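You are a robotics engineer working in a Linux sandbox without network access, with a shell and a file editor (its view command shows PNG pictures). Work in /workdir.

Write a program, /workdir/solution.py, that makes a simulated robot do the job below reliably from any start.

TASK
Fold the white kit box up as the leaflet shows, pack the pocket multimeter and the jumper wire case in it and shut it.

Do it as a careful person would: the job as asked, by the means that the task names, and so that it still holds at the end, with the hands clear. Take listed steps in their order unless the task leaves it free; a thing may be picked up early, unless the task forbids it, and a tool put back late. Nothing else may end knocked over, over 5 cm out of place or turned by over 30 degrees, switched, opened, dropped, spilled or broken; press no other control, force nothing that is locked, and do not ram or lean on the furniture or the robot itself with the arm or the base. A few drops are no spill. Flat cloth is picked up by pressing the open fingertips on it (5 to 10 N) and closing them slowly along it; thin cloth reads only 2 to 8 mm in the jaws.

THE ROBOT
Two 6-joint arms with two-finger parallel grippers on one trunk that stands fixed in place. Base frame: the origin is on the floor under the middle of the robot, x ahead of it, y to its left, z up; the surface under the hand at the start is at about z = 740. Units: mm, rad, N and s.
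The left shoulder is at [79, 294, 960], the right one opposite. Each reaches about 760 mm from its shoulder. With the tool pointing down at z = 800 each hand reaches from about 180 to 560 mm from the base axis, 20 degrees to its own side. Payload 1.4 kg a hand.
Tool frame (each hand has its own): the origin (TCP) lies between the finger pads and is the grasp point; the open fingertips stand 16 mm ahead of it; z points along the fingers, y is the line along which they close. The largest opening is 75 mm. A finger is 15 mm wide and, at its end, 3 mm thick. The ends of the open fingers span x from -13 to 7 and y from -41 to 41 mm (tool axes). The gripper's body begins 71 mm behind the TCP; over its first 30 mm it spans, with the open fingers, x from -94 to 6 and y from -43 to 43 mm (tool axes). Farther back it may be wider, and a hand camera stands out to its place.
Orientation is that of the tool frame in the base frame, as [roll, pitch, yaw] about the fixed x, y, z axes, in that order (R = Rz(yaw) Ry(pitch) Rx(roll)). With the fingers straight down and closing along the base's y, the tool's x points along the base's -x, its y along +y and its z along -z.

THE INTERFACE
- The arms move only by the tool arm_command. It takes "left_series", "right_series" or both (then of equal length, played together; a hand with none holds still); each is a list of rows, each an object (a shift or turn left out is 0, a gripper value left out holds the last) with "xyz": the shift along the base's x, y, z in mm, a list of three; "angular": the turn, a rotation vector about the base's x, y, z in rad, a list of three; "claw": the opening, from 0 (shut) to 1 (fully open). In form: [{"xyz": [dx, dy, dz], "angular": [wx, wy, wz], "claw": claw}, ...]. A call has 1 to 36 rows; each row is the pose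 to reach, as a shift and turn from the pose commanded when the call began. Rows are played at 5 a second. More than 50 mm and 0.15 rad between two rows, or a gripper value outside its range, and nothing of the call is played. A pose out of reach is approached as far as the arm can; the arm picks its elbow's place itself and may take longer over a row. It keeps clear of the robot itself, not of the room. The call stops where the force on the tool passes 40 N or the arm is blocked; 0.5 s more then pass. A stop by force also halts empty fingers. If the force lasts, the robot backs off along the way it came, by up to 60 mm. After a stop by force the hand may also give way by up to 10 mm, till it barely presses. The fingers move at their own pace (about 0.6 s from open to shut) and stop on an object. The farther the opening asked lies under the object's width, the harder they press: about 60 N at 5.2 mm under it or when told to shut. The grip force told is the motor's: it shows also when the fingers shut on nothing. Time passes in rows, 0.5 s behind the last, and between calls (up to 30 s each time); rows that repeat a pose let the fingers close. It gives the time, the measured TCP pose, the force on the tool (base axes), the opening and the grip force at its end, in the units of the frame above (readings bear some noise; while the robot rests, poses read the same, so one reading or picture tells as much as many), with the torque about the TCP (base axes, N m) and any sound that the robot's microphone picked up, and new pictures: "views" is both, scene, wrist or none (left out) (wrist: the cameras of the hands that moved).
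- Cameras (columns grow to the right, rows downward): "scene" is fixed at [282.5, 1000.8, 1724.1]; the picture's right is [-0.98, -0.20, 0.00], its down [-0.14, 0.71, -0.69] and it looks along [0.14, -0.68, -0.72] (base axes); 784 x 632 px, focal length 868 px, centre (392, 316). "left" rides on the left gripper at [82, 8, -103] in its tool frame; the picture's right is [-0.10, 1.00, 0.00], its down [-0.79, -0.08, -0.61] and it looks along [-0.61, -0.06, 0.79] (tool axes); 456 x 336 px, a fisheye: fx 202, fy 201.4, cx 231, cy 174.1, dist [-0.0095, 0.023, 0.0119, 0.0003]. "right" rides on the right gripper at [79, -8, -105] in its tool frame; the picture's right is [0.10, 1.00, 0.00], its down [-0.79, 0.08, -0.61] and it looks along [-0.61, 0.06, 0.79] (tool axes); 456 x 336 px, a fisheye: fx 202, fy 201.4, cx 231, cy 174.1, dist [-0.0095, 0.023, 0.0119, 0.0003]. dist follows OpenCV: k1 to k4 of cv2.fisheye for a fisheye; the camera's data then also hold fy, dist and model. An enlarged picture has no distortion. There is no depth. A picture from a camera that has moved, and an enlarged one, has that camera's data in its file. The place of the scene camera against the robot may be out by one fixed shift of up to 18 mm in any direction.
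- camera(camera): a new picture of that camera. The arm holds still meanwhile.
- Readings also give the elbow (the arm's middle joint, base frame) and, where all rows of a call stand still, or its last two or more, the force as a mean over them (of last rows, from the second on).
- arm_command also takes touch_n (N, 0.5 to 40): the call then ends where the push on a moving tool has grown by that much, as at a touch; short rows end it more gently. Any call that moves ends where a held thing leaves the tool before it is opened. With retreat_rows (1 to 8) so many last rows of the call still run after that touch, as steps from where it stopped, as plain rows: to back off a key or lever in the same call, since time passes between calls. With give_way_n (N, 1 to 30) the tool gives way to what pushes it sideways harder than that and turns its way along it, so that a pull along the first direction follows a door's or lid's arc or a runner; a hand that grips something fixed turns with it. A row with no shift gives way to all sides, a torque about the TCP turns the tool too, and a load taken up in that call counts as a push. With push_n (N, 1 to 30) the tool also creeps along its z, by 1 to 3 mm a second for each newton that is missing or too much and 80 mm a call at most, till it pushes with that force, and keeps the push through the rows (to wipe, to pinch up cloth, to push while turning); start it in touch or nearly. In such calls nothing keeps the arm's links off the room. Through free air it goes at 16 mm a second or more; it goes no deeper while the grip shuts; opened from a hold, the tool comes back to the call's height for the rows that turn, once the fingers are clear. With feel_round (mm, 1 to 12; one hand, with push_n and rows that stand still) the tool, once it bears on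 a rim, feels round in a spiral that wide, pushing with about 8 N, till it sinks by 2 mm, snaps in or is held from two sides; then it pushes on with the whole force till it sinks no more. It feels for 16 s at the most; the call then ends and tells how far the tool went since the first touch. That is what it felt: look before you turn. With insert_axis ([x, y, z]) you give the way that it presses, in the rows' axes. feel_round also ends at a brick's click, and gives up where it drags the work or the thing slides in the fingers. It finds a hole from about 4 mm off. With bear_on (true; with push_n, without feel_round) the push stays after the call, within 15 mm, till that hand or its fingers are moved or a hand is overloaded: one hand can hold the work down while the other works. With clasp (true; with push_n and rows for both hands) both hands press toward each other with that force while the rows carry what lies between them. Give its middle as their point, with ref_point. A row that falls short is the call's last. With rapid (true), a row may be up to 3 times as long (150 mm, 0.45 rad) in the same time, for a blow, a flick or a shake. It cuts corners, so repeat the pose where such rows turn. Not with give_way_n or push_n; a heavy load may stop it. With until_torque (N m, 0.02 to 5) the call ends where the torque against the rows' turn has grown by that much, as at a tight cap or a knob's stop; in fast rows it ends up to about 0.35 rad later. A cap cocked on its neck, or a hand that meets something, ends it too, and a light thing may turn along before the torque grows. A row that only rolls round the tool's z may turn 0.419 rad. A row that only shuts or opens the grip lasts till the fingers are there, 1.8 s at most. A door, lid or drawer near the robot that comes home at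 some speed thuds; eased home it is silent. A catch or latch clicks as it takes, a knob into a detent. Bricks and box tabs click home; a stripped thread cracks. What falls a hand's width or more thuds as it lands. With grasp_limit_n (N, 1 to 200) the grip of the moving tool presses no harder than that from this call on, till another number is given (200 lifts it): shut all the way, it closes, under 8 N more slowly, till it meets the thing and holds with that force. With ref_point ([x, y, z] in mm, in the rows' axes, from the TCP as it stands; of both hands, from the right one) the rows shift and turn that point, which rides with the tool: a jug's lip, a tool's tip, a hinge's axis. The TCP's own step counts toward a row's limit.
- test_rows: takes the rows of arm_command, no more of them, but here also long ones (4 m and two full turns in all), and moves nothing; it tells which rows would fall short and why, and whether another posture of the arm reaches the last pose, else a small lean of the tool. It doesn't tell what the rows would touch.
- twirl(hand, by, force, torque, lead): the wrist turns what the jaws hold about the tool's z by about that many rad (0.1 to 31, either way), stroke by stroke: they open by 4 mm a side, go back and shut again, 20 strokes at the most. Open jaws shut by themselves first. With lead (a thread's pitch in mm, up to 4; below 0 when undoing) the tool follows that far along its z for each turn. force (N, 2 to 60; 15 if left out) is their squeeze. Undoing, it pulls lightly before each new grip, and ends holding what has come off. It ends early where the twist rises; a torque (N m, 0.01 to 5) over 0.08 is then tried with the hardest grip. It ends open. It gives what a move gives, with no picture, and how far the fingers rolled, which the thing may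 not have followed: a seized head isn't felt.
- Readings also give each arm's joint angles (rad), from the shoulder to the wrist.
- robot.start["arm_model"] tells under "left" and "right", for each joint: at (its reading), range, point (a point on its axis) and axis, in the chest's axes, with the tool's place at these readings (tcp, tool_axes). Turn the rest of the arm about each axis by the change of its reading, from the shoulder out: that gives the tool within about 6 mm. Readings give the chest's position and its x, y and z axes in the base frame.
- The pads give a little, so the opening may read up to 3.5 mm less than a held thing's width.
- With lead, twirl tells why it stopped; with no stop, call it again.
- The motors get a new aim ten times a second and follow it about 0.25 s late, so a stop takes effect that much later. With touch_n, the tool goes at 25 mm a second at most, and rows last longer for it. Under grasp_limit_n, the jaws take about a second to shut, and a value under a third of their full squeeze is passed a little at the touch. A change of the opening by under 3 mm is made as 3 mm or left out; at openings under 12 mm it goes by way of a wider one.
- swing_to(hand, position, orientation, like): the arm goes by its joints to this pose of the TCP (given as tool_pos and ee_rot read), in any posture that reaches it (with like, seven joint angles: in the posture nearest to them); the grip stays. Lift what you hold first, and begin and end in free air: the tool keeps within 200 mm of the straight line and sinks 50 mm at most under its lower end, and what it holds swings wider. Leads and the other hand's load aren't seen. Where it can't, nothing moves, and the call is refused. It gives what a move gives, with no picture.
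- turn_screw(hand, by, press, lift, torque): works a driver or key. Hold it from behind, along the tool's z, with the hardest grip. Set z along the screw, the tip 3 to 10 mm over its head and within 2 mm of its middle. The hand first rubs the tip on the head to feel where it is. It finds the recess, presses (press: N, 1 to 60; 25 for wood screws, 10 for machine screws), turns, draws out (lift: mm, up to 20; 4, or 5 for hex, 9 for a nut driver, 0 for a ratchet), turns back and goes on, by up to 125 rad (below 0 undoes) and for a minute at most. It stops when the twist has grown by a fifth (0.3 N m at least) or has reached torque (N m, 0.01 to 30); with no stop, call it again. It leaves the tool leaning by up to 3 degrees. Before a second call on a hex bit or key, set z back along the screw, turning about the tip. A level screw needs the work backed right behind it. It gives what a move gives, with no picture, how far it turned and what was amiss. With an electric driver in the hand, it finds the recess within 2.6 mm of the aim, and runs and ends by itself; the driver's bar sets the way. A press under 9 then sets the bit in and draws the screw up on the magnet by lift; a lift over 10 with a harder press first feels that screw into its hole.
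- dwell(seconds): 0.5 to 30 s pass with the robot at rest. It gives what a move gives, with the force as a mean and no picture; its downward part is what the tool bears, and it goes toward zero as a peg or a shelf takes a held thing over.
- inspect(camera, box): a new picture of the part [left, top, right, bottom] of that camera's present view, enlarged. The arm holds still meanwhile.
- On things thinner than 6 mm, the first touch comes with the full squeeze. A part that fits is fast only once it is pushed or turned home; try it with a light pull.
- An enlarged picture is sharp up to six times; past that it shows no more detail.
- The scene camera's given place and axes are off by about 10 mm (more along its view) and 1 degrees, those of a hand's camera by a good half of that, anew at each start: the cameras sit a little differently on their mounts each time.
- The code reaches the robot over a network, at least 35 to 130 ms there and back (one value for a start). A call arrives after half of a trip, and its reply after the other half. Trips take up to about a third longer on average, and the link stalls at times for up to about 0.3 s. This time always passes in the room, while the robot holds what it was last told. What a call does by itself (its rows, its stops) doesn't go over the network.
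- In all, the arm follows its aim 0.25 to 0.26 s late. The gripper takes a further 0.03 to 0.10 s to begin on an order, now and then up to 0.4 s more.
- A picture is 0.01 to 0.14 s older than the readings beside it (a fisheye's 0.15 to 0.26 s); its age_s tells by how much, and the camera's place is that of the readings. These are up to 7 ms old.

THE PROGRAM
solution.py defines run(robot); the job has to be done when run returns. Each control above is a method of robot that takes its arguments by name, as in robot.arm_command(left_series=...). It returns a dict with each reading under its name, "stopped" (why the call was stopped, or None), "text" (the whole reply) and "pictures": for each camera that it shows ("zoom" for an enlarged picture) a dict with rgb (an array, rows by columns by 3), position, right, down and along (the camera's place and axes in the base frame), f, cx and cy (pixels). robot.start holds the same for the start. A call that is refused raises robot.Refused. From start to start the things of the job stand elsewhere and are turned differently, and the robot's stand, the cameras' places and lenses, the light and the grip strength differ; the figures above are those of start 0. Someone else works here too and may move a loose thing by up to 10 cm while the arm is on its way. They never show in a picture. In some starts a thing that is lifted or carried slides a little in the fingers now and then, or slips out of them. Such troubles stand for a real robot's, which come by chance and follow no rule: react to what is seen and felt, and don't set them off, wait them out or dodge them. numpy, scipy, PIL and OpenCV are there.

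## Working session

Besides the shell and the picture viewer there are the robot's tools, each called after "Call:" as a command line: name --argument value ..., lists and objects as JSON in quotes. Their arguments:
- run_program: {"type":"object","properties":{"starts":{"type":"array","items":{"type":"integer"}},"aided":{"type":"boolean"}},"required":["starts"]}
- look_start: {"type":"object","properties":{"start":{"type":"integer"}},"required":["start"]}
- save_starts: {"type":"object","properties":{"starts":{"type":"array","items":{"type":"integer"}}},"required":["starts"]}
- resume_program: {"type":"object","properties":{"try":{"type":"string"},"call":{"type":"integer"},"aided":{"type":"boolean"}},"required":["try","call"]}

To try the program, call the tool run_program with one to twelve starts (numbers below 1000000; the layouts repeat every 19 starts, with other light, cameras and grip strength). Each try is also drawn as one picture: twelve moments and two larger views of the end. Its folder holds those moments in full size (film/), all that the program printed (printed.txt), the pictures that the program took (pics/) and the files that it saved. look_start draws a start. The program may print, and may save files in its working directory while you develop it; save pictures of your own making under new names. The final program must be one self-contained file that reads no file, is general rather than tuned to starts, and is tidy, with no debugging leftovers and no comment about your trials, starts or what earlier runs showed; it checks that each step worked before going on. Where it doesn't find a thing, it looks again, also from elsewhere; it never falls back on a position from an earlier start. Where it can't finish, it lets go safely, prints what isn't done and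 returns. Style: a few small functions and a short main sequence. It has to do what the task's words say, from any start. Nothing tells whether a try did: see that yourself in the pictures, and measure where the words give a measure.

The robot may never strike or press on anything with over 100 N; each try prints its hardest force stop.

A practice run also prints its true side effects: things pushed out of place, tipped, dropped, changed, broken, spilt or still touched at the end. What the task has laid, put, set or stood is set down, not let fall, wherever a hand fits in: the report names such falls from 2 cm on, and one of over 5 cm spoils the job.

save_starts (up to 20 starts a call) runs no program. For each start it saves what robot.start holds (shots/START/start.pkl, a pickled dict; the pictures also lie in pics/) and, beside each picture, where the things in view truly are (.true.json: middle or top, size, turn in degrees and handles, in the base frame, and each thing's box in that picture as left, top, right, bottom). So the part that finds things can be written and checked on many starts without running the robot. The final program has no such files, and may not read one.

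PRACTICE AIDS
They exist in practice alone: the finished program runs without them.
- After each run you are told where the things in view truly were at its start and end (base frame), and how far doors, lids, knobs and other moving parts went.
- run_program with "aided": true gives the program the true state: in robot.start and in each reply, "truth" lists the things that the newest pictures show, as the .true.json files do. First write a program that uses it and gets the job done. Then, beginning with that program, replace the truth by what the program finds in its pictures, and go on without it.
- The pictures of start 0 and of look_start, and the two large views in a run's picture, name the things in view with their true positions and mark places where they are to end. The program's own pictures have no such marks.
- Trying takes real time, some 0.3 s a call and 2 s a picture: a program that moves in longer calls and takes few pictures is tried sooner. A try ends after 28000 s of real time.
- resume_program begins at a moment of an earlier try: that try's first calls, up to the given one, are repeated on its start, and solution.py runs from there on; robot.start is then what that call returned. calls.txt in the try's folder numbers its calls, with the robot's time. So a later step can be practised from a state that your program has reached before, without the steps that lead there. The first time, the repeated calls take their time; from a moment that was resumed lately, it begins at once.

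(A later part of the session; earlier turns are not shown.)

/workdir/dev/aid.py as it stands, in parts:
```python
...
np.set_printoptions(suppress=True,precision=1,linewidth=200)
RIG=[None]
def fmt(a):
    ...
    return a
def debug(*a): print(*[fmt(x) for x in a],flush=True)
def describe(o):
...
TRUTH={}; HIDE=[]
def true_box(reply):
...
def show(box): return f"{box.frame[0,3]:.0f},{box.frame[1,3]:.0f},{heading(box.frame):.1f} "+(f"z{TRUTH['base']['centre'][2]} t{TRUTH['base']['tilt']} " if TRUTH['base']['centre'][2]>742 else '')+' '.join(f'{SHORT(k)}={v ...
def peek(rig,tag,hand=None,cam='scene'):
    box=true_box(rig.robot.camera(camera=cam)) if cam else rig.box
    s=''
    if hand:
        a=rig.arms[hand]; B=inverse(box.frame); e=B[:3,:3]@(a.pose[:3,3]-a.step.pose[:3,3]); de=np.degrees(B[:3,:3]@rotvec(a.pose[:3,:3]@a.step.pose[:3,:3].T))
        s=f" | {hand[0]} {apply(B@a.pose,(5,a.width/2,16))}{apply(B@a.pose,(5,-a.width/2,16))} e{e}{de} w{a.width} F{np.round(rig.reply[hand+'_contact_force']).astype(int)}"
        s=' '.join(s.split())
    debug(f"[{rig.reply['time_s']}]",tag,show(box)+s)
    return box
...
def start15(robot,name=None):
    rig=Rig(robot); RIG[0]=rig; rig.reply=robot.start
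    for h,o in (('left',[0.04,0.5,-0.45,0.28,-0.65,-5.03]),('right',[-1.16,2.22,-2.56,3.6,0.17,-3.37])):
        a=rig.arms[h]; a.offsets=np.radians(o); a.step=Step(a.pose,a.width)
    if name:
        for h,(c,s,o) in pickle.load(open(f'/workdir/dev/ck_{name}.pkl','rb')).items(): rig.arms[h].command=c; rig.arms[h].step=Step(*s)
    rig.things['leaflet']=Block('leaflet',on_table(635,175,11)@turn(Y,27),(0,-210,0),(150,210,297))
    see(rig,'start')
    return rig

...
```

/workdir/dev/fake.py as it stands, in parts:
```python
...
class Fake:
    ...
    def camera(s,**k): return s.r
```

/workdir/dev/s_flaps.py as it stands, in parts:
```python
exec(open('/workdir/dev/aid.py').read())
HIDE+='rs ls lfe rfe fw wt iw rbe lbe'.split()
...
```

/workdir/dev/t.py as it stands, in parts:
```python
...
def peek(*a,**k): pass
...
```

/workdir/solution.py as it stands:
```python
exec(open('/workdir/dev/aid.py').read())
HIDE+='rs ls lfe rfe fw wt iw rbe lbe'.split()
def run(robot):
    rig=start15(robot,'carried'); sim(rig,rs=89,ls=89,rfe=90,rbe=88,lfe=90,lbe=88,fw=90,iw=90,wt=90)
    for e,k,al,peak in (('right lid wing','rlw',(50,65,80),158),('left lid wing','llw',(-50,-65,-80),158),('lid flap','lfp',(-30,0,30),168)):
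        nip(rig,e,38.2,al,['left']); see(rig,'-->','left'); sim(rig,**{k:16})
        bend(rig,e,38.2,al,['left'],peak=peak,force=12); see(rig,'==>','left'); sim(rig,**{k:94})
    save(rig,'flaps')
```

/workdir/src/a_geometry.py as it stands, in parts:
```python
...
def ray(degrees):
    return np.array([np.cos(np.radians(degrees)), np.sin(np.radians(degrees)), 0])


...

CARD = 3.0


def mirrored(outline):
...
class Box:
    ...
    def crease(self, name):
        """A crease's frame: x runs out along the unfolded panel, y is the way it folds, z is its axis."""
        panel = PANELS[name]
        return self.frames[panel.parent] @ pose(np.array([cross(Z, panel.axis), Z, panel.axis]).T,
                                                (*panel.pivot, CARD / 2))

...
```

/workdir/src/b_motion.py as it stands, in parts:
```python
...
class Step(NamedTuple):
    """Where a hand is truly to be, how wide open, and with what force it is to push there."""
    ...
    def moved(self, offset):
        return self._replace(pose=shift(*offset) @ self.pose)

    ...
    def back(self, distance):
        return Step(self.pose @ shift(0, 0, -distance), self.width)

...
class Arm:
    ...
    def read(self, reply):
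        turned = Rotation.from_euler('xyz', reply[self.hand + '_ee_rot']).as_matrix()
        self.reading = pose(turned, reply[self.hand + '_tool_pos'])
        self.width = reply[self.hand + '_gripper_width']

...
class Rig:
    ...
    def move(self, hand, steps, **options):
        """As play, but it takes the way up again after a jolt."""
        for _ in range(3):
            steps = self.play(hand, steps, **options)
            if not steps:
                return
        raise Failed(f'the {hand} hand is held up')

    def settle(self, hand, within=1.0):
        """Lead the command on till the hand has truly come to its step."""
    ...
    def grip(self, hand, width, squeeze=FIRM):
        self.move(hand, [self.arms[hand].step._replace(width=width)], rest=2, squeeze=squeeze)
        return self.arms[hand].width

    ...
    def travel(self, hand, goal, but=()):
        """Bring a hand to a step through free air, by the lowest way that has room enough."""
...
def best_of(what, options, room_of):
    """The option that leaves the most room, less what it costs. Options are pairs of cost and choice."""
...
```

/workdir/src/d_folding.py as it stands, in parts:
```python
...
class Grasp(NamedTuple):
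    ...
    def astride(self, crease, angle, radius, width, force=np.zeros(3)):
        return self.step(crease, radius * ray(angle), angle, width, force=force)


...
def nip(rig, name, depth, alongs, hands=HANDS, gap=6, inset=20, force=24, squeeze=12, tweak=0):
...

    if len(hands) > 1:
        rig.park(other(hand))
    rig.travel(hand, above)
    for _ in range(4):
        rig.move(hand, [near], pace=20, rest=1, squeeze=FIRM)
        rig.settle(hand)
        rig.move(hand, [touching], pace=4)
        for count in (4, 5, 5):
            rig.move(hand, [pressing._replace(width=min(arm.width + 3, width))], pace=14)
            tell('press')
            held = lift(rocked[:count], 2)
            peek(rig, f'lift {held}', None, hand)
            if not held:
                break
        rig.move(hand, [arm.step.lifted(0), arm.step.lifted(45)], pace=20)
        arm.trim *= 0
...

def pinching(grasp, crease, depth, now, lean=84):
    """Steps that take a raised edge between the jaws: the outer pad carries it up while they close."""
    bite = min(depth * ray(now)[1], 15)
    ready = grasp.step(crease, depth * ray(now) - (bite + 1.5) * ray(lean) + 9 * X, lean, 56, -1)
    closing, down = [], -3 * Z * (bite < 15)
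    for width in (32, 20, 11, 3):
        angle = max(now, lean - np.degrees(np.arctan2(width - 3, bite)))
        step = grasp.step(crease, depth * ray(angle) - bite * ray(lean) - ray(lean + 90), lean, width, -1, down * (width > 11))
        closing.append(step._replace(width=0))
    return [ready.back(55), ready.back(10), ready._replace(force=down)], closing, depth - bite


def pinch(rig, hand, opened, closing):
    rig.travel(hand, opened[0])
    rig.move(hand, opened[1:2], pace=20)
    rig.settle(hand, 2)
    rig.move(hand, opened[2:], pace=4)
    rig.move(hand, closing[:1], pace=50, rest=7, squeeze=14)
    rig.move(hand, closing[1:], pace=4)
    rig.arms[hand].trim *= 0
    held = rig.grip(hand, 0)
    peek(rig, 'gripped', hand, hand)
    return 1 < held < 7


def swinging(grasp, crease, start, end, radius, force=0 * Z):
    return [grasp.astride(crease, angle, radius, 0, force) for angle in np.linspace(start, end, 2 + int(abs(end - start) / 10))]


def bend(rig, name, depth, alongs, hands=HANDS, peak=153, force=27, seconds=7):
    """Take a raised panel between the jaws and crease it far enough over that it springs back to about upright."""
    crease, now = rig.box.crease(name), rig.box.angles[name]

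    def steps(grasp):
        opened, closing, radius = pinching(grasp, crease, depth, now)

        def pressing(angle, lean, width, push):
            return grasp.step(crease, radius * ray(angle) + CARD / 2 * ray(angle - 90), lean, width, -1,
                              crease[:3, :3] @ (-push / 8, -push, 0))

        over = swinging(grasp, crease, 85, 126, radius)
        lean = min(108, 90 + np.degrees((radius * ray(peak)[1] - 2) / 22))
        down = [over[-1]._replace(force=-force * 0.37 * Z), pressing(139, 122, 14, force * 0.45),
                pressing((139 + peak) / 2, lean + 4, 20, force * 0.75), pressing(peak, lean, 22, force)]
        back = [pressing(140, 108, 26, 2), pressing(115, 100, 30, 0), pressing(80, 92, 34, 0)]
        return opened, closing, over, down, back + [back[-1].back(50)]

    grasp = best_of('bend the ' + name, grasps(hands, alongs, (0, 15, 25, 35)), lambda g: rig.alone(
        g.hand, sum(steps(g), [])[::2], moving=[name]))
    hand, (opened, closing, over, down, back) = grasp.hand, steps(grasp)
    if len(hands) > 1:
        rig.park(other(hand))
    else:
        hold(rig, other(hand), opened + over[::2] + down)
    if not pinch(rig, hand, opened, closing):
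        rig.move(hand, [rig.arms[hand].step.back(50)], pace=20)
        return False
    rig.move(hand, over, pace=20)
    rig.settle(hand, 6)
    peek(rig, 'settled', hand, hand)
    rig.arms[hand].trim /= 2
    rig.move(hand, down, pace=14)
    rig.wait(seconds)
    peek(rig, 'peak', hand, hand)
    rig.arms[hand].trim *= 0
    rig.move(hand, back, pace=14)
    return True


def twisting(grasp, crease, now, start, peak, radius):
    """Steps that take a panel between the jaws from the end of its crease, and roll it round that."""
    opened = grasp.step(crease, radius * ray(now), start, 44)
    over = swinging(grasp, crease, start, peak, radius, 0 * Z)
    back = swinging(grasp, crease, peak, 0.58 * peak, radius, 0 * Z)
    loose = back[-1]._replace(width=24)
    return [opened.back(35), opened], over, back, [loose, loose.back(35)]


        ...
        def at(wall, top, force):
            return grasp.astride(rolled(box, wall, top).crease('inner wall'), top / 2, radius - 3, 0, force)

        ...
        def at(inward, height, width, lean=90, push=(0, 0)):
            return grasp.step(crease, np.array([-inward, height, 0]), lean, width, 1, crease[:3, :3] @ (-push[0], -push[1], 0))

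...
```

Call:
resume_program --try "065_start15" --call 384 --aided true

```text
start 15: the program ran to its end; ended at 1026 s after 130 calls; force stops 0; side effects: kit box is still touched; picture: runs/068_start15/film.png
truly, at the start (base frame, mm): white kit box middle [408.0, 105.0, 741.0], turned 5.0 degrees; pocket multimeter middle [339.0, -268.0, 751.0], turned -165.0 degrees; white kit box inside top [408.0, 107.0, 743.0], turned 5.0 degrees; jumper wire case middle [467.0, -211.0, 749.0], turned 131.0 degrees; white kit box inner wall middle [421.0, -53.0, 741.0], turned to 0.0 degrees (shut 90.0, open 0.0); white kit box wall top middle [419.0, -26.0, 741.0], turned to -0.0 degrees (shut 90.0, open 0.0); white kit box left front ear middle [297.0, -12.0, 741.0], turned to -0.0 degrees (shut 90.0, open 0.0); white kit box lid flap middle [383.0, 405.0, 741.0], turned to 0.0 degrees (shut 90.0, open 0.0); white kit box front wall middle [417.0, 0.0, 741.0], turned to -0.0 degrees (shut 90.0, open 0.0); white kit box left lid wing middle [281.0, 304.0, 741.0], turned to 0.0 degrees (shut 90.0, open 0.0); white kit box lid middle [391.0, 310.0, 741.0], turned to 0.0 degrees (shut 90.0, open 0.0); white kit box right front ear middle [537.0, 8.0, 741.0], turned to -0.0 degrees (shut 90.0, open 0.0); white kit box left back ear middle [280.0, 200.0, 741.0], turned to 0.0 degrees (shut 90.0, open 0.0); white kit box left side middle [288.0, 95.0, 741.0], turned to 0.0 degrees (shut 90.0, open 0.0); white kit box right lid wing middle [501.0, 322.0, 741.0], turned to 0.0 degrees (shut 90.0, open 0.0); white kit box back wall middle [399.0, 210.0, 741.0], turned to -0.0 degrees (shut 90.0, open 0.0)
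truly, at the end (base frame, mm): white kit box middle [403.0, 61.0, 741.0], turned -1.0 degrees; pocket multimeter middle [339.0, -268.0, 751.0], turned -165.0 degrees; white kit box inside top [403.0, 63.0, 743.0], turned -1.0 degrees; jumper wire case middle [467.0, -211.0, 749.0], turned 131.0 degrees; white kit box left back ear middle [334.0, 141.0, 765.0], turned to 87.9 degrees (shut 90.0, open 0.0); white kit box left side middle [306.0, 62.0, 765.0], turned to 88.7 degrees (shut 90.0, open 0.0); white kit box lid flap middle [407.0, 350.0, 759.0], turned to 68.1 degrees (shut 90.0, open 0.0); white kit box back wall middle [405.0, 166.0, 741.0], turned to 0.1 degrees (shut 90.0, open 0.0); white kit box lid middle [406.0, 266.0, 742.0], turned to -0.1 degrees (shut 90.0, open 0.0); white kit box inner wall middle [403.0, -14.0, 767.0], turned to 101.1 degrees (shut 90.0, open 0.0); white kit box right back ear middle [475.0, 140.0, 766.0], turned to 86.4 degrees (shut 90.0, open 0.0); white kit box front wall middle [402.0, -21.0, 765.0], turned to 89.5 degrees (shut 90.0, open 0.0); white kit box wall top middle [403.0, -17.0, 789.0], turned to 77.9 degrees (shut 90.0, open 0.0); white kit box right lid wing middle [496.0, 268.0, 760.0], turned to 94.7 degrees (shut 90.0, open 0.0); white kit box left lid wing middle [297.0, 271.0, 747.0], turned to 19.3 degrees (shut 90.0, open 0.0); white kit box right side middle [501.0, 60.0, 765.0], turned to 88.6 degrees (shut 90.0, open 0.0)
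truly, parts that move: white kit box inner wall turns from 90 (shut) to 0 (open) degrees: 0 at the start, 0 to 101.1 on the way, 101.1 at the end; white kit box wall top turns from 90 (shut) to 0 (open) degrees: -0 at the start, -0 to 78.3 on the way, 77.9 at the end; white kit box left front ear turns from 90 (shut) to 0 (open) degrees: -0 at the start, -0 to 89.6 on the way, 89.6 at the end; white kit box lid flap turns from 90 (shut) to 0 (open) degrees: 0 at the start, 0 to 123.3 on the way, 68.1 at the end; white kit box front wall turns from 90 (shut) to 0 (open) degrees: -0 at the start, -0 to 89.5 on the way, 89.5 at the end; white kit box left lid wing turns from 90 (shut) to 0 (open) degrees: 0 at the start, 0 to 43.2 on the way, 19.3 at the end; white kit box lid turns from 90 (shut) to 0 (open) degrees: 0 at the start, -0.4 to 1.2 on the way, -0.1 at the end; white kit box right front ear turns from 90 (shut) to 0 (open) degrees: -0 at the start, -0 to 89.9 on the way, 89.6 at the end
3 rlw=26
[856.2] --> 404,62,-0.3 rlw=26
plan bend the right lid wing left 65 0 -1 45.9 joints
plan hold the box z[0.0, 0.71, -0.71] x[-1.0, 0.01, -0.0] 43.9 base
[877.7] gripped 404,62,-0.3 rlw=84| l [ 94.9 221.9 22.5][ 92.7 221.8 22.7] e[ 0.1 -1.2 -1.9][-0.5 -0.1 0.2] w2.2 F[1 0 0]
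[881.6] settled 404,62,-0.4 rlw=126| l [ 80.8 222.7 20.6][ 79. 222.7 19.3] e[ 1.8 -0.3 -0.2][-0.7 -0.2 0.1] w2.2 F[ 2 -1 1]
[892.8] peak 404,62,-0.3 rlw=160| l [ 68.9 222.6 5.5][ 49.3 222.7 -0.6] e[-1.3 -0.4 -5.7][-0.3 0.1 -0.3] w20.6 F[ 2 0 10]
[897.1] ==> 404,62,-0.3 rlw=95
plan raise the left lid wing left -65 0 -1 22.5 stand
  press in -13.5,-2.3 out 49.9,-4.8 lean 87.8 w63.5 F24 g0
  rocked in -12.6,-2.4 out 37.3,8.1 lean 101.8 w51.0 F26 g8
[916.3] lift True 404,62,-0.3 rlw=95 llw=5
  press in -7.4,-3.5 out 56.3,-4.8 lean 88.8 w63.7 F24 g0
  rocked in -12.2,-2.5 out 32.9,14.8 lean 111.0 w48.3 F24 g10
[926.7] lift True 404,62,-0.3 rlw=95 llw=12
  press in -5.9,-3.9 out 55.1,-4.8 lean 89.2 w61.0 F25 g0
  rocked in -10.2,-2.4 out 31.7,14.1 lean 111.5 w45.1 F24 g8
[937.9] lift True 404,62,-0.3 rlw=95 llw=19
[939.8] --> 404,62,-0.3 rlw=95 llw=19
plan bend the left lid wing left -65 0 -1 38.5 joints
[950.9] gripped 404,62,-0.6 rlw=95 llw=19| l [-101.7 210.7 25.7][-101.7 210.7 25.7] e[-6.2 0.5 -1.5][ 0. 1.2 -0.2] w0.0 F[0 0 0]
[952.2] ==> 404,62,-0.6 rlw=95 llw=19
plan raise the lid flap left 0 0 -1 36.9 right lid wing
  press in -17.4,-4.1 out 46.1,-6.2 lean 88.1 w63.5 F26 g0
  rocked in -20.5,-3.4 out 36.4,7.1 lean 100.5 w57.9 F25 g7
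[970.8] lift True 404,61,-0.6 rlw=95 llw=19 lfp=5
  press in -16.7,-3.9 out 47.8,-6.0 lean 88.1 w64.5 F24 g0
  rocked in -21.0,-3.1 out 30.7,15.5 lean 109.8 w55.0 F24 g8
[981.3] lift True 404,61,-0.6 rlw=95 llw=19 lfp=14
  press in -15.9,-3.9 out 49.1,-6.0 lean 88.1 w65.1 F25 g0
  rocked in -18.1,-3.3 out 28.7,13.7 lean 109.9 w49.8 F24 g8
[992.3] lift True 404,61,-0.6 rlw=95 llw=19 lfp=22
[994.2] --> 404,61,-0.6 rlw=95 llw=19 lfp=22
plan bend the lid flap left 0 0 -1 35.1 right lid wing
[1005.7] gripped 403,61,-0.8 rlw=95 llw=19 lfp=82| l [ -8.5 286.7 25.2][ -8.5 284.5 25.4] e[-1.6 1.9 0.1][-0.2 0.4 -0. ] w2.2 F[0 0 1]
[1009.6] settled 403,61,-0.7 l=1 rlw=95 llw=19 lfp=123| l [ -9.6 269.6 23.7][ -9.6 267.8 22.4] e[-2.6 0.9 2.3][-0.1 0.6 0.2] w2.2 F[-3 1 1]
[1020.6] peak 403,61,-0.7 rlw=95 llw=19 lfp=110| l [ -9.3 277.9 5.1][ -9.3 256.6 0.6] e[-2.6 17.8 -3.9][4.5 0.8 0.2] w21.8 F[2 5 9]
[1024.8] ==> 403,61,-0.7 rlw=95 llw=19 lfp=68
CHECKPOINT flaps
```

```bash
cd /workdir; python - <<'E'
p='src/d_folding.py'; s=open(p).read()
s=s.replace("for count in (4, 5, 5):","for count in (4, 5, 5, 5):")
a=s.index('def pinching('); b=s.index('def bend(')
s=s[:a]+'''def pinching(grasp, crease, depth, now, lean=84):
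    """Steps that take a raised edge between the jaws: the outer pad carries it up while they close."""
    bite = min(depth * ray(now)[1] - 2, 15)
    ready = grasp.step(crease, depth * ray(now) - bite * ray(lean) + 9 * X, lean, 56, -1)
    closing, inward = [], -crease[:3, 0]
    for width in (32, 20, 11, 3):
        angle = max(now, lean - np.degrees(np.arctan2(width - 3, bite)))
        step = grasp.step(crease, depth * ray(angle) - bite * ray(lean) - ray(lean + 90), lean, width, -1)
        closing.append(step._replace(width=0, force=(2 * inward - 2 * Z) * (width > 11)))
    return [ready.back(55), ready.back(8), ready, ready.moved(11 * inward)._replace(force=2 * inward)], closing, depth - bite


def pinch(rig, hand, opened, closing):
    rig.travel(hand, opened[0])
    rig.move(hand, opened[1:2], pace=20)
    rig.move(hand, opened[2:3], pace=4)
    rig.settle(hand, 1.5)
    peek(rig, 'ready', hand, hand)
    rig.move(hand, opened[3:], pace=6)
    rig.move(hand, closing[:1], pace=50, rest=7, squeeze=14)
    peek(rig, 'closed', hand, hand)
    rig.move(hand, closing[1:], pace=4)
    rig.arms[hand].trim *= 0
    held = rig.grip(hand, 0)
    peek(rig, 'gripped', hand, hand)
    return 1 < held < 7


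def swinging(grasp, crease, start, end, radius, moment=0):
    return [grasp.astride(crease, angle, radius, 0, moment / radius * crease[:3, :3] @ ray(angle + 90))
            for angle in np.linspace(start, end, 2 + int(abs(end - start) / 10))]


'''+s[b:]
s=s.replace("radius, 0 * Z)","radius)")
s=s.replace("""                              crease[:3, :3] @ (-push / 8, -push, 0))

        over = swinging(grasp, crease, 85, 126, radius)
""","""                              crease[:3, :3] @ (moment / radius * ray(angle + 90) * (push > 0) - push * ray(84)))

        moment = CREASE_MOMENT * (len(hands) == 1)
        over = swinging(grasp, crease, 85, 128, radius, moment)
""")
s=s.replace("""[over[-1]._replace(force=-force * 0.37 * Z), pressing(139, 122, 14, force * 0.45),
                pressing((139 + peak) / 2, lean + 4, 20, force * 0.75), pressing(peak, lean, 22, force)]""","""[pressing(140, 124, 12, force * 0.25), pressing((140 + peak) / 2, lean + 6, 19, force * 0.6),
                pressing(peak, lean, 22, force)]""")
s=s.replace("""    rig.arms[hand].trim /= 2
""","")
open(p,'w').write(s)
p='src/a_geometry.py'; s=open(p).read()
s=s.replace("CARD = 3.0\n","CARD = 3.0\nCREASE_MOMENT = 130  # what it takes to fold a long crease, in N mm\n")
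open(p,'w').write(s)
E
sed -i 's/force=12/force=8/' solution.py
```

```text
(no output)
```

Call:
resume_program --try "065_start15" --call 384 --aided true

```text
start 15: the program ran to its end; ended at 1073 s after 158 calls; force stops 0; side effects: kit box is still touched; picture: runs/069_start15/film.png
truly, at the start (base frame, mm): white kit box middle [408.0, 105.0, 741.0], turned 5.0 degrees; pocket multimeter middle [339.0, -268.0, 751.0], turned -165.0 degrees; white kit box inside top [408.0, 107.0, 743.0], turned 5.0 degrees; jumper wire case middle [467.0, -211.0, 749.0], turned 131.0 degrees; white kit box inner wall middle [421.0, -53.0, 741.0], turned to 0.0 degrees (shut 90.0, open 0.0); white kit box wall top middle [419.0, -26.0, 741.0], turned to -0.0 degrees (shut 90.0, open 0.0); white kit box left front ear middle [297.0, -12.0, 741.0], turned to -0.0 degrees (shut 90.0, open 0.0); white kit box lid flap middle [383.0, 405.0, 741.0], turned to 0.0 degrees (shut 90.0, open 0.0); white kit box front wall middle [417.0, 0.0, 741.0], turned to -0.0 degrees (shut 90.0, open 0.0); white kit box left lid wing middle [281.0, 304.0, 741.0], turned to 0.0 degrees (shut 90.0, open 0.0); white kit box lid middle [391.0, 310.0, 741.0], turned to 0.0 degrees (shut 90.0, open 0.0); white kit box right front ear middle [537.0, 8.0, 741.0], turned to -0.0 degrees (shut 90.0, open 0.0); white kit box left back ear middle [280.0, 200.0, 741.0], turned to 0.0 degrees (shut 90.0, open 0.0); white kit box left side middle [288.0, 95.0, 741.0], turned to 0.0 degrees (shut 90.0, open 0.0); white kit box right lid wing middle [501.0, 322.0, 741.0], turned to 0.0 degrees (shut 90.0, open 0.0); white kit box back wall middle [399.0, 210.0, 741.0],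 turned to -0.0 degrees (shut 90.0, open 0.0)
truly, at the end (base frame, mm): white kit box middle [399.0, 61.0, 741.0], turned 1.0 degrees; pocket multimeter middle [339.0, -268.0, 751.0], turned -165.0 degrees; white kit box inside top [399.0, 63.0, 743.0], turned 1.0 degrees; jumper wire case middle [467.0, -211.0, 749.0], turned 131.0 degrees; white kit box left back ear middle [326.0, 139.0, 765.0], turned to 87.8 degrees (shut 90.0, open 0.0); white kit box left side middle [302.0, 59.0, 765.0], turned to 88.7 degrees (shut 90.0, open 0.0); white kit box lid flap middle [392.0, 339.0, 760.0], turned to 100.5 degrees (shut 90.0, open 0.0); white kit box back wall middle [396.0, 166.0, 741.0], turned to 0.1 degrees (shut 90.0, open 0.0); white kit box lid middle [394.0, 266.0, 742.0], turned to -0.1 degrees (shut 90.0, open 0.0); white kit box inner wall middle [401.0, -14.0, 767.0], turned to 101.2 degrees (shut 90.0, open 0.0); white kit box right back ear middle [468.0, 143.0, 766.0], turned to 86.3 degrees (shut 90.0, open 0.0); white kit box front wall middle [401.0, -21.0, 765.0], turned to 89.5 degrees (shut 90.0, open 0.0); white kit box wall top middle [401.0, -17.0, 789.0], turned to 77.8 degrees (shut 90.0, open 0.0); white kit box right lid wing middle [485.0, 271.0, 760.0], turned to 92.8 degrees (shut 90.0, open 0.0); white kit box left lid wing middle [296.0, 267.0, 759.0], turned to 71.2 degrees (shut 90.0, open 0.0); white kit box right side middle [496.0, 63.0, 765.0], turned to 88.6 degrees (shut 90.0, open 0.0)
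truly, parts that move: white kit box inner wall turns from 90 (shut) to 0 (open) degrees: 0 at the start, 0 to 101.2 on the way, 101.2 at the end; white kit box wall top turns from 90 (shut) to 0 (open) degrees: -0 at the start, -0 to 78.3 on the way, 77.8 at the end; white kit box left front ear turns from 90 (shut) to 0 (open) degrees: -0 at the start, -0 to 89.6 on the way, 89.6 at the end; white kit box lid flap turns from 90 (shut) to 0 (open) degrees: 0 at the start, 0 to 168.6 on the way, 100.5 at the end; white kit box front wall turns from 90 (shut) to 0 (open) degrees: -0 at the start, -0 to 89.5 on the way, 89.5 at the end; white kit box left lid wing turns from 90 (shut) to 0 (open) degrees: 0 at the start, 0 to 126.4 on the way, 71.2 at the end; white kit box lid turns from 90 (shut) to 0 (open) degrees: 0 at the start, -2.2 to 1.4 on the way, -0.1 at the end; white kit box right front ear turns from 90 (shut) to 0 (open) degrees: -0 at the start, -0 to 89.9 on the way, 89.6 at the end
 out 51.0,-4.0 lean 88.7 w60.3 F25 g0
  rocked in -10.3,-1.2 out 28.7,14.1 lean 111.4 w41.9 F23 g9
[943.2] lift True 397,63,2.9 rlw=93 llw=27
[945.1] --> 397,63,2.9 rlw=93 llw=27
plan bend the left lid wing left -65 0 -1 29.4 strain
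[954.4] ready 397,63,2.9 rlw=93 llw=27| l [-133.4 210.9 3.7][-77.7 210.8 9.5] e[-0.2 0.6 -0.6][ 0.2 0. -0.1] w56.0 F[1 1 0]
[958.6] closed 397,62,2.6 rlw=93 llw=30| l [-122.9 210.9 2.4][-96.3 211.3 5.3] e[ 0.7 1.1 -1.9][ 0.3 -0.2 0.6] w26.7 F[-3 1 6]
[963.3] gripped 397,63,2.9 bw=2 l=-2 rlw=93 llw=83| l [-94.6 211.2 23. ][-92.4 211.2 23.3] e[ 0.3 0.9 -1.6][ 0.2 -0.4 0.4] w2.2 F[ 0 -2 -2]
[970.5] settled 399,62,1.3 bw=1 l=-2 rlw=93 llw=126| l [-81.3 210.9 17.8][-79.5 210.9 16.5] e[ 4.1 1.5 -2.5][ 0.3 -1. -0.5] w2.2 F[-3 -1 2]
[980.8] peak 399,62,1.3 rlw=93 llw=108| l [-89.9 210.3 7.7][-70.6 211.4 0.6] e[-12.1 1.3 -4.4][0.1 2.9 1.8] w20.6 F[-2 0 8]
[984.3] ==> 399,62,1.4 rlw=93 llw=71
plan raise the lid flap left 0 0 -1 37.0 right lid wing
  press in -17.0,-3.5 out 46.5,-5.5 lean 88.2 w63.5 F24 g0
  rocked in -20.1,-2.8 out 36.6,8.3 lean 101.1 w57.8 F24 g15
[1002.8] lift True 399,61,1.4 rlw=93 llw=71 lfp=5
  press in -16.6,-3.4 out 47.6,-5.5 lean 88.1 w64.2 F23 g0
  rocked in -20.8,-2.9 out 31.2,15.8 lean 109.8 w55.2 F24 g9
[1013.5] lift True 399,61,1.3 rlw=93 llw=71 lfp=15
  press in -16.3,-3.4 out 48.9,-5.5 lean 88.1 w65.3 F23 g0
  rocked in -18.4,-2.8 out 29.0,14.4 lean 109.9 w50.4 F24 g8
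[1024.7] lift True 399,61,1.3 rlw=93 llw=71 lfp=23
  press in -14.3,-3.7 out 48.6,-5.7 lean 88.2 w62.9 F23 g0
  rocked in -15.6,-2.7 out 26.4,12.8 lean 110.2 w44.8 F22 g8
[1035.7] lift True 399,61,1.3 rlw=93 llw=71 lfp=28
[1037.5] --> 399,61,1.3 rlw=93 llw=71 lfp=28
plan bend the lid flap left 0 0 -1 32.0 right lid wing
[1044.4] ready 399,61,1.3 rlw=93 llw=71 lfp=28| l [ -6.4 321.9 4.4][ -6.3 267.5 10.3] e[ 0.2 -0.3 -0.3][-0.1 0.1 0. ] w54.7 F[-1 -1 0]
[1048.2] closed 399,61,1.3 rlw=93 llw=71 lfp=33| l [ -7.6 313.5 2.4][ -7.5 287.2 4.9] e[-1. 1.4 -2.6][0.5 0.3 0.1] w26.4 F[0 4 2]
[1052.5] gripped 399,61,1.3 l=1 rlw=93 llw=71 lfp=82| l [ -7.3 286.3 24.4][ -7.3 284.2 24.6] e[-0.7 1.7 -0.3][-0.1 0.3 0.2] w2.2 F[2 1 0]
[1056.7] settled 399,61,1.3 rlw=93 llw=71 lfp=128| l [ -7.8 267.7 15.5][ -7.7 266. 14.2] e[-1.2 -0.4 -4.8][-0.9 -0.1 0.2] w2.1 F[-6 7 3]
[1067.5] peak 399,61,1.3 rlw=93 llw=71 lfp=169| l [ -7.5 262.4 3. ][ -7.5 241.2 -0. ] e[-0.9 3.2 -5. ][0.8 0.5 0.2] w21.4 F[ 2 2 11]
[1071.5] ==> 399,61,1.3 rlw=93 llw=71 lfp=100
CHECKPOINT flaps
```

```bash
cd /workdir; python - <<'E'
p='src/d_folding.py'; s=open(p).read()
a=s.index('        def pressing(angle, lean, width, push):'); b=s.index("    grasp = best_of('bend the '")
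s=s[:a]+'''        def pressing(angle, lean, width, push, radius=depth - 11):
            force = moment / radius * ray(angle + 90) * (angle > 120) - push * ray(84)
            return grasp.step(crease, radius * ray(angle) + CARD / 2 * ray(angle - 90), lean, width, -1, crease[:3, :3] @ force)

        moment = CREASE_MOMENT * (len(hands) == 1)
        over = swinging(grasp, crease, 85, 124, radius, moment)
        lean = min(108, 90 + np.degrees(((depth - 11) * ray(peak)[1] - 2) / 22))
        down = [pressing(141, 118, 12, force - 8), pressing((141 + peak) / 2, lean + 6, 19, force - 4),
                pressing(peak, lean, 22, force)]
        back = [pressing(140, 108, 26, 0), pressing(115, 100, 30, 0), pressing(80, 92, 34, 0)]
        return opened, closing, over, down, back + [back[-1].back(50)]

'''+s[b:]
s=s.replace("""    rig.settle(hand, 6)
    peek(rig, 'settled', hand, hand)
    rig.move(hand, down, pace=14)
""","""    rig.settle(hand, 4)
    peek(rig, 'settled', hand, hand)
    rig.move(hand, down[:1], pace=8)
    peek(rig, 'in', hand, hand)
    rig.settle(hand, 3)
    peek(rig, 'settled', hand, hand)
    rig.move(hand, down[1:], pace=10)
""")
open(p,'w').write(s)
E
grep -n "camera\|dwell" runs/069_start15/calls.txt | awk -F: '$1>384' | tr '\n' ';'
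```

```text
385:385 794.4 s camera;396:396 811.3 s camera;401:401 821.7 s camera;406:406 832.9 s camera;411:411 844.6 s camera;413:413 847.3 s camera;414:414 847.3 s camera;425:425 864.9 s camera;428:428 869.0 s camera;431:431 874.0 s camera;436:436 881.2 s camera;438:438 891.6 s dwell;439:439 891.6 s camera;441:441 895.5 s camera;442:442 895.6 s camera;451:451 910.3 s camera;456:456 920.7 s camera;461:461 932.1 s camera;466:466 943.3 s camera;468:468 945.2 s camera;469:469 945.2 s camera;474:474 954.5 s camera;477:477 958.7 s camera;480:480 963.4 s camera;485:485 970.6 s camera;487:487 980.8 s dwell;488:488 980.9 s camera;490:490 984.4 s camera;491:491 984.4 s camera;502:502 1002.9 s camera;507:507 1013.6 s camera;512:512 1024.8 s camera;517:517 1035.8 s camera;519:519 1037.6 s camera;520:520 1037.7 s camera;527:527 1044.5 s camera;530:530 1048.2 s camera;533:533 1052.6 s camera;535:535 1056.7 s camera;537:537 1067.5 s dwell;538:538 1067.5 s camera;540:540 1071.6 s camera;541:541 1071.7 s camera;542:542 1072.8 s dwell;
```

```bash
cd /workdir; mkdir -p dev/states; python - <<'E'
p='dev/aid.py'; s=open(p).read()
s=s.replace("""def peek(rig,tag,hand=None,cam='scene'):
    box=true_box(rig.robot.camera(camera=cam)) if cam else rig.box
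""","""def key(r): return '/workdir/dev/states/'+'_'.join(f'{v:.0f}' for v in [r['time_s'],*r['left_tool_pos'],*r['right_tool_pos']])+'.pkl'
def peek(rig,tag,hand=None,cam='scene'):
    box=rig.box
    if cam:
        r=rig.robot.camera(camera=cam); box=true_box(r)
        pickle.dump(({h:(a.command,tuple(a.step),a.trim) for h,a in rig.arms.items()},TRUTH),open(key(r),'wb'))
""")
s=s.replace("""    rig.things['leaflet']=""","""    elif os.path.exists(key(robot.start)):
        arms,truth=pickle.load(open(key(robot.start),'rb')); TRUTH.update(truth)
        for h,(c,s,t) in arms.items(): rig.arms[h].command=c; rig.arms[h].step=Step(*s); rig.arms[h].trim=t
    else: debug('NO STATE')
    rig.things['leaflet']=""")
open(p,'w').write(s)
E
cat > at.sh <<'E'
#!/bin/bash
# at.sh TIME : the calls of the last run near that time
d=$(ls -d /workdir/runs/* | tail -1); echo $d; awk -v t=$1 '$2>t-0.35 && $2<t+0.35' $d/calls.txt
E
chmod +x at.sh
sed -i "s/^def debug(\*a): print/def debug(*a):\n    if not str(a[0]).startswith(QUIET): print/; s/^RIG=\[None\]/RIG=[None]; QUIET=(' ',)/" dev/aid.py
sed -i "/peek(rig, f'lift {held}', None, hand)/d; /peek(rig, 'ready', hand, hand)/d; /peek(rig, 'closed', hand, hand)/d" src/d_folding.py
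```

```text
(no output)
```

Call:
resume_program --try "065_start15" --call 384 --aided true

```text
start 15: the program crashed; ended at 794 s after 1 calls; force stops 0; side effects: none; picture: runs/070_start15/film.png
truly, at the start (base frame, mm): white kit box middle [408.0, 105.0, 741.0], turned 5.0 degrees; pocket multimeter middle [339.0, -268.0, 751.0], turned -165.0 degrees; white kit box inside top [408.0, 107.0, 743.0], turned 5.0 degrees; jumper wire case middle [467.0, -211.0, 749.0], turned 131.0 degrees; white kit box inner wall middle [421.0, -53.0, 741.0], turned to 0.0 degrees (shut 90.0, open 0.0); white kit box wall top middle [419.0, -26.0, 741.0], turned to -0.0 degrees (shut 90.0, open 0.0); white kit box left front ear middle [297.0, -12.0, 741.0], turned to -0.0 degrees (shut 90.0, open 0.0); white kit box lid flap middle [383.0, 405.0, 741.0], turned to 0.0 degrees (shut 90.0, open 0.0); white kit box front wall middle [417.0, 0.0, 741.0], turned to -0.0 degrees (shut 90.0, open 0.0); white kit box left lid wing middle [281.0, 304.0, 741.0], turned to 0.0 degrees (shut 90.0, open 0.0); white kit box lid middle [391.0, 310.0, 741.0], turned to 0.0 degrees (shut 90.0, open 0.0); white kit box right front ear middle [537.0, 8.0, 741.0], turned to -0.0 degrees (shut 90.0, open 0.0); white kit box left back ear middle [280.0, 200.0, 741.0], turned to 0.0 degrees (shut 90.0, open 0.0); white kit box left side middle [288.0, 95.0, 741.0], turned to 0.0 degrees (shut 90.0, open 0.0); white kit box right lid wing middle [501.0, 322.0, 741.0], turned to 0.0 degrees (shut 90.0, open 0.0); white kit box back wall middle [399.0, 210.0, 741.0], turned to -0.0 degrees (shut 90.0, open 0.0)
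truly, at the end (base frame, mm): white kit box middle [402.0, 62.0, 742.0], turned 0.0 degrees; pocket multimeter middle [339.0, -268.0, 751.0], turned -165.0 degrees; white kit box inside top [402.0, 64.0, 743.0], turned 0.0 degrees; jumper wire case middle [467.0, -211.0, 749.0], turned 131.0 degrees; white kit box right side middle [499.0, 62.0, 765.0], turned to 88.5 degrees (shut 90.0, open 0.0); white kit box right back ear middle [473.0, 142.0, 766.0], turned to 86.6 degrees (shut 90.0, open 0.0); white kit box right front ear middle [470.0, -16.0, 766.0], turned to 89.9 degrees (shut 90.0, open 0.0); white kit box back wall middle [402.0, 167.0, 742.0], turned to -0.0 degrees (shut 90.0, open 0.0); white kit box wall top middle [402.0, -16.0, 789.0], turned to 78.3 degrees (shut 90.0, open 0.0); white kit box inner wall middle [402.0, -13.0, 767.0], turned to 100.7 degrees (shut 90.0, open 0.0); white kit box front wall middle [402.0, -20.0, 765.0], turned to 89.5 degrees (shut 90.0, open 0.0); white kit box left back ear middle [332.0, 141.0, 766.0], turned to 88.1 degrees (shut 90.0, open 0.0); white kit box right lid wing middle [513.0, 270.0, 742.0], turned to 0.4 degrees (shut 90.0, open 0.0); white kit box left side middle [305.0, 62.0, 765.0], turned to 88.7 degrees (shut 90.0, open 0.0); white kit box lid middle [403.0, 267.0, 741.0], turned to 0.0 degrees (shut 90.0, open 0.0); leaflet middle [732.0, 170.0, 873.0], turned -79.0 degrees
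truly, parts that move: white kit box inner wall turns from 90 (shut) to 0 (open) degrees: 0 at the start, 0 to 100.7 on the way, 100.7 at the end; white kit box wall top turns from 90 (shut) to 0 (open) degrees: -0 at the start, -0 to 78.3 on the way, 78.3 at the end; white kit box left front ear turns from 90 (shut) to 0 (open) degrees: -0 at the start, -0 to -0 on the way, -0 at the end; white kit box lid flap turns from 90 (shut) to 0 (open) degrees: 0 at the start, 0 to 0 on the way, 0 at the end; white kit box front wall turns from 90 (shut) to 0 (open) degrees: -0 at the start, -0 to 89.5 on the way, 89.5 at the end; white kit box left lid wing turns from 90 (shut) to 0 (open) degrees: 0 at the start, 0 to 0 on the way, 0 at the end; white kit box lid turns from 90 (shut) to 0 (open) degrees: 0 at the start, 0 to 0 on the way, 0 at the end; white kit box right front ear turns from 90 (shut) to 0 (open) degrees: -0 at the start, -0 to 89.9 on the way, 89.9 at the end
Traceback (most recent call last):
  File "solution.py", line 4, in run
    rig=start15(robot,'carried'); sim(rig,rs=89,ls=89,rfe=90,rbe=88,lfe=90,lbe=88,fw=90,iw=90,wt=90)
  File "<string>", line 67, in start15
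  File "<string>", line 52, in see
  File "<string>", line 42, in peek
  File "<string>", line 37, in key
KeyError: 'time_s'
```

```bash
cd /workdir; sed -i "s/open(key(r),'wb')/open(key(rig.reply),'wb')/" dev/aid.py; sed -i 's/\$2<t+0.35/$2<t+0.35 \&\& $4!="camera"/' at.sh
```

```text
(no output)
```

Call:
resume_program --try "065_start15" --call 384 --aided true

```text
start 15: the program ran to its end; ended at 1093 s after 162 calls; force stops 0; side effects: kit box is still touched; picture: runs/071_start15/film.png
truly, at the start (base frame, mm): white kit box middle [408.0, 105.0, 741.0], turned 5.0 degrees; pocket multimeter middle [339.0, -268.0, 751.0], turned -165.0 degrees; white kit box inside top [408.0, 107.0, 743.0], turned 5.0 degrees; jumper wire case middle [467.0, -211.0, 749.0], turned 131.0 degrees; white kit box inner wall middle [421.0, -53.0, 741.0], turned to 0.0 degrees (shut 90.0, open 0.0); white kit box wall top middle [419.0, -26.0, 741.0], turned to -0.0 degrees (shut 90.0, open 0.0); white kit box left front ear middle [297.0, -12.0, 741.0], turned to -0.0 degrees (shut 90.0, open 0.0); white kit box lid flap middle [383.0, 405.0, 741.0], turned to 0.0 degrees (shut 90.0, open 0.0); white kit box front wall middle [417.0, 0.0, 741.0], turned to -0.0 degrees (shut 90.0, open 0.0); white kit box left lid wing middle [281.0, 304.0, 741.0], turned to 0.0 degrees (shut 90.0, open 0.0); white kit box lid middle [391.0, 310.0, 741.0], turned to 0.0 degrees (shut 90.0, open 0.0); white kit box right front ear middle [537.0, 8.0, 741.0], turned to -0.0 degrees (shut 90.0, open 0.0); white kit box left back ear middle [280.0, 200.0, 741.0], turned to 0.0 degrees (shut 90.0, open 0.0); white kit box left side middle [288.0, 95.0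, 741.0], turned to 0.0 degrees (shut 90.0, open 0.0); white kit box right lid wing middle [501.0, 322.0, 741.0], turned to 0.0 degrees (shut 90.0, open 0.0); white kit box back wall middle [399.0, 210.0, 741.0], turned to -0.0 degrees (shut 90.0, open 0.0)
truly, at the end (base frame, mm): white kit box middle [402.0, 62.0, 741.0], turned 0.0 degrees; pocket multimeter middle [339.0, -268.0, 751.0], turned -165.0 degrees; white kit box inside top [402.0, 64.0, 743.0], turned 0.0 degrees; jumper wire case middle [467.0, -211.0, 749.0], turned 131.0 degrees; white kit box left back ear middle [331.0, 141.0, 765.0], turned to 87.8 degrees (shut 90.0, open 0.0); white kit box left side middle [305.0, 61.0, 765.0], turned to 88.7 degrees (shut 90.0, open 0.0); white kit box lid flap middle [400.0, 340.0, 760.0], turned to 102.4 degrees (shut 90.0, open 0.0); white kit box back wall middle [401.0, 167.0, 741.0], turned to 0.1 degrees (shut 90.0, open 0.0); white kit box lid middle [400.0, 267.0, 742.0], turned to -0.1 degrees (shut 90.0, open 0.0); white kit box inner wall middle [402.0, -13.0, 767.0], turned to 101.2 degrees (shut 90.0, open 0.0); white kit box right back ear middle [472.0, 142.0, 766.0], turned to 86.3 degrees (shut 90.0, open 0.0); white kit box left lid wing middle [309.0, 270.0, 760.0], turned to 93.8 degrees (shut 90.0, open 0.0); white kit box front wall middle [402.0, -20.0, 765.0], turned to 89.5 degrees (shut 90.0, open 0.0); white kit box wall top middle [402.0, -16.0, 789.0], turned to 77.7 degrees (shut 90.0, open 0.0); white kit box right lid wing middle [490.0, 271.0, 759.0], turned to 96.7 degrees (shut 90.0, open 0.0); white kit box right side middle [499.0, 63.0, 765.0], turned to 88.6 degrees (shut 90.0, open 0.0)
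truly, parts that move: white kit box inner wall turns from 90 (shut) to 0 (open) degrees: 0 at the start, 0 to 101.2 on the way, 101.2 at the end; white kit box wall top turns from 90 (shut) to 0 (open) degrees: -0 at the start, -0 to 78.3 on the way, 77.7 at the end; white kit box left front ear turns from 90 (shut) to 0 (open) degrees: -0 at the start, -0 to 89.6 on the way, 89.6 at the end; white kit box lid flap turns from 90 (shut) to 0 (open) degrees: 0 at the start, 0 to 171.3 on the way, 102.4 at the end; white kit box front wall turns from 90 (shut) to 0 (open) degrees: -0 at the start, -0 to 89.5 on the way, 89.5 at the end; white kit box left lid wing turns from 90 (shut) to 0 (open) degrees: 0 at the start, 0 to 159 on the way, 93.8 at the end; white kit box lid turns from 90 (shut) to 0 (open) degrees: 0 at the start, -0.9 to 1.4 on the way, -0.1 at the end; white kit box right front ear turns from 90 (shut) to 0 (open) degrees: -0 at the start, -0 to 89.9 on the way, 89.6 at the end
0 -1 49.7 strain
[846.4] --> 402,62,-0.2 rlw=26
plan bend the right lid wing left 65 0 -1 44.9 strain
plan hold the box z[0.0, 0.71, -0.71] x[-1.0, 0.0, -0.0] 43.9 base
[872.6] gripped 402,62,-0.2 rlw=83| l [ 94.8 223.9 19.9][ 92.1 223.9 20.1] e[-0.2 0.8 -4.5][-0.3 0.2 0.3] w2.7 F[ 2 0 -1]
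[879.2] settled 401,64,1.2 rlw=124| l [ 81.5 221.7 17.8][ 79. 221.7 16.3] e[-4.6 1.8 -3.4][0.2 1.3 0. ] w2.9 F[4 0 0]
[880.9] in 401,64,1.4 rlw=122| l [ 80.5 220.3 20.6][ 71.2 220.8 15.6] e[2. 0.7 1.1][ 0.3 -0.3 -1.2] w10.6 F[ 7 0 -1]
[881.9] settled 401,64,1.4 rlw=122| l [ 79.8 220. 20.9][ 70.5 220.2 15.9] e[1.5 0.2 1.5][-0.1 -0. 0. ] w10.6 F[4 2 0]
[892.1] peak 401,64,1.5 rlw=163| l [ 64.8 219.3 6.3][ 43.1 220. 0. ] e[-9.9 -0.5 -6.3][-0. 1.9 -0.1] w22.6 F[4 1 7]
[896.0] ==> 401,64,1.5 rlw=97
plan raise the left lid wing left -80 0 1 19.3 stand
[961.5] --> 401,64,1.4 rlw=97 llw=26
plan bend the left lid wing left -65 0 -1 40.7 strain
[978.6] gripped 401,63,1.2 rlw=97 llw=82| l [-95.7 211.2 25.5][-92.8 211.2 25.8] e[0.6 1.2 0.6][-0. 0.2 -0.1] w2.9 F[-1 0 1]
[984.2] settled 402,63,0.5 rlw=97 llw=123| l [-80. 210.2 20.4][-77.7 210.2 18.9] e[ 3.6 0.3 -1.4][ 0.1 -0.6 -0.1] w2.7 F[-3 0 2]
[985.9] in 402,63,0.5 rlw=97 llw=121| l [-80.5 210.4 20.3][-69.6 210.6 14.2] e[-4.4 0.3 0. ][ 0.5 1.4 -0.2] w12.5 F[-2 1 3]
[988.9] settled 402,63,0.5 rlw=97 llw=124| l [-78.3 210.9 19.5][-67.4 211.1 13.5] e[-2.3 0.9 -0.6][ 0.1 0.7 -0.2] w12.5 F[-3 0 3]
[999.0] peak 402,63,0.5 rlw=97 llw=159| l [-70. 212.1 7.5][-48.5 212.4 0.5] e[ 1.6 2. -5.7][ 0.4 -0. -0.1] w22.6 F[-2 0 8]
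[1002.5] ==> 402,63,0.5 rlw=97 llw=94
plan raise the lid flap left 0 0 -1 37.0 right lid wing
[1054.5] --> 402,63,0.5 rlw=97 llw=94 lfp=27
plan bend the lid flap left 0 0 -1 51.6 right lid wing
[1068.3] gripped 402,63,0.5 l=1 rlw=97 llw=94 lfp=82| l [ -8.2 285.7 22.3][ -8.2 283.7 22.6] e[-1.5 1.2 -2.3][-0.2 0.5 0.2] w2.1 F[0 0 1]
[1072.7] settled 402,62,0.4 l=1 rlw=97 llw=94 lfp=123| l [ -8.8 269. 20. ][ -8.8 267.3 18.9] e[-1.9 -0.8 -1.4][-0.2 0.4 0.2] w2.1 F[-2 6 1]
[1074.4] in 402,62,0.4 rlw=97 llw=94 lfp=128| l [ -8.9 267.3 18.2][ -8.9 258.3 13. ] e[-1.9 5.9 -1.8][1.8 1. 0.2] w10.4 F[0 5 0]
[1077.4] settled 402,62,0.4 rlw=97 llw=94 lfp=139| l [ -7.5 258.3 19.3][ -7.5 249.2 14.7] e[-0.7 -2.6 0. ][-0.6 0.2 -0. ] w10.2 F[-1 3 1]
[1088.3] peak 402,62,0.4 rlw=97 llw=94 lfp=171| l [ -7.3 253.2 4.2][ -7.3 230.6 0.6] e[-0.5 -2.9 -4.5][-0.4 0.1 -0.1] w22.9 F[1 2 6]
[1092.2] ==> 402,62,0.4 rlw=97 llw=94 lfp=102
CHECKPOINT flaps
```

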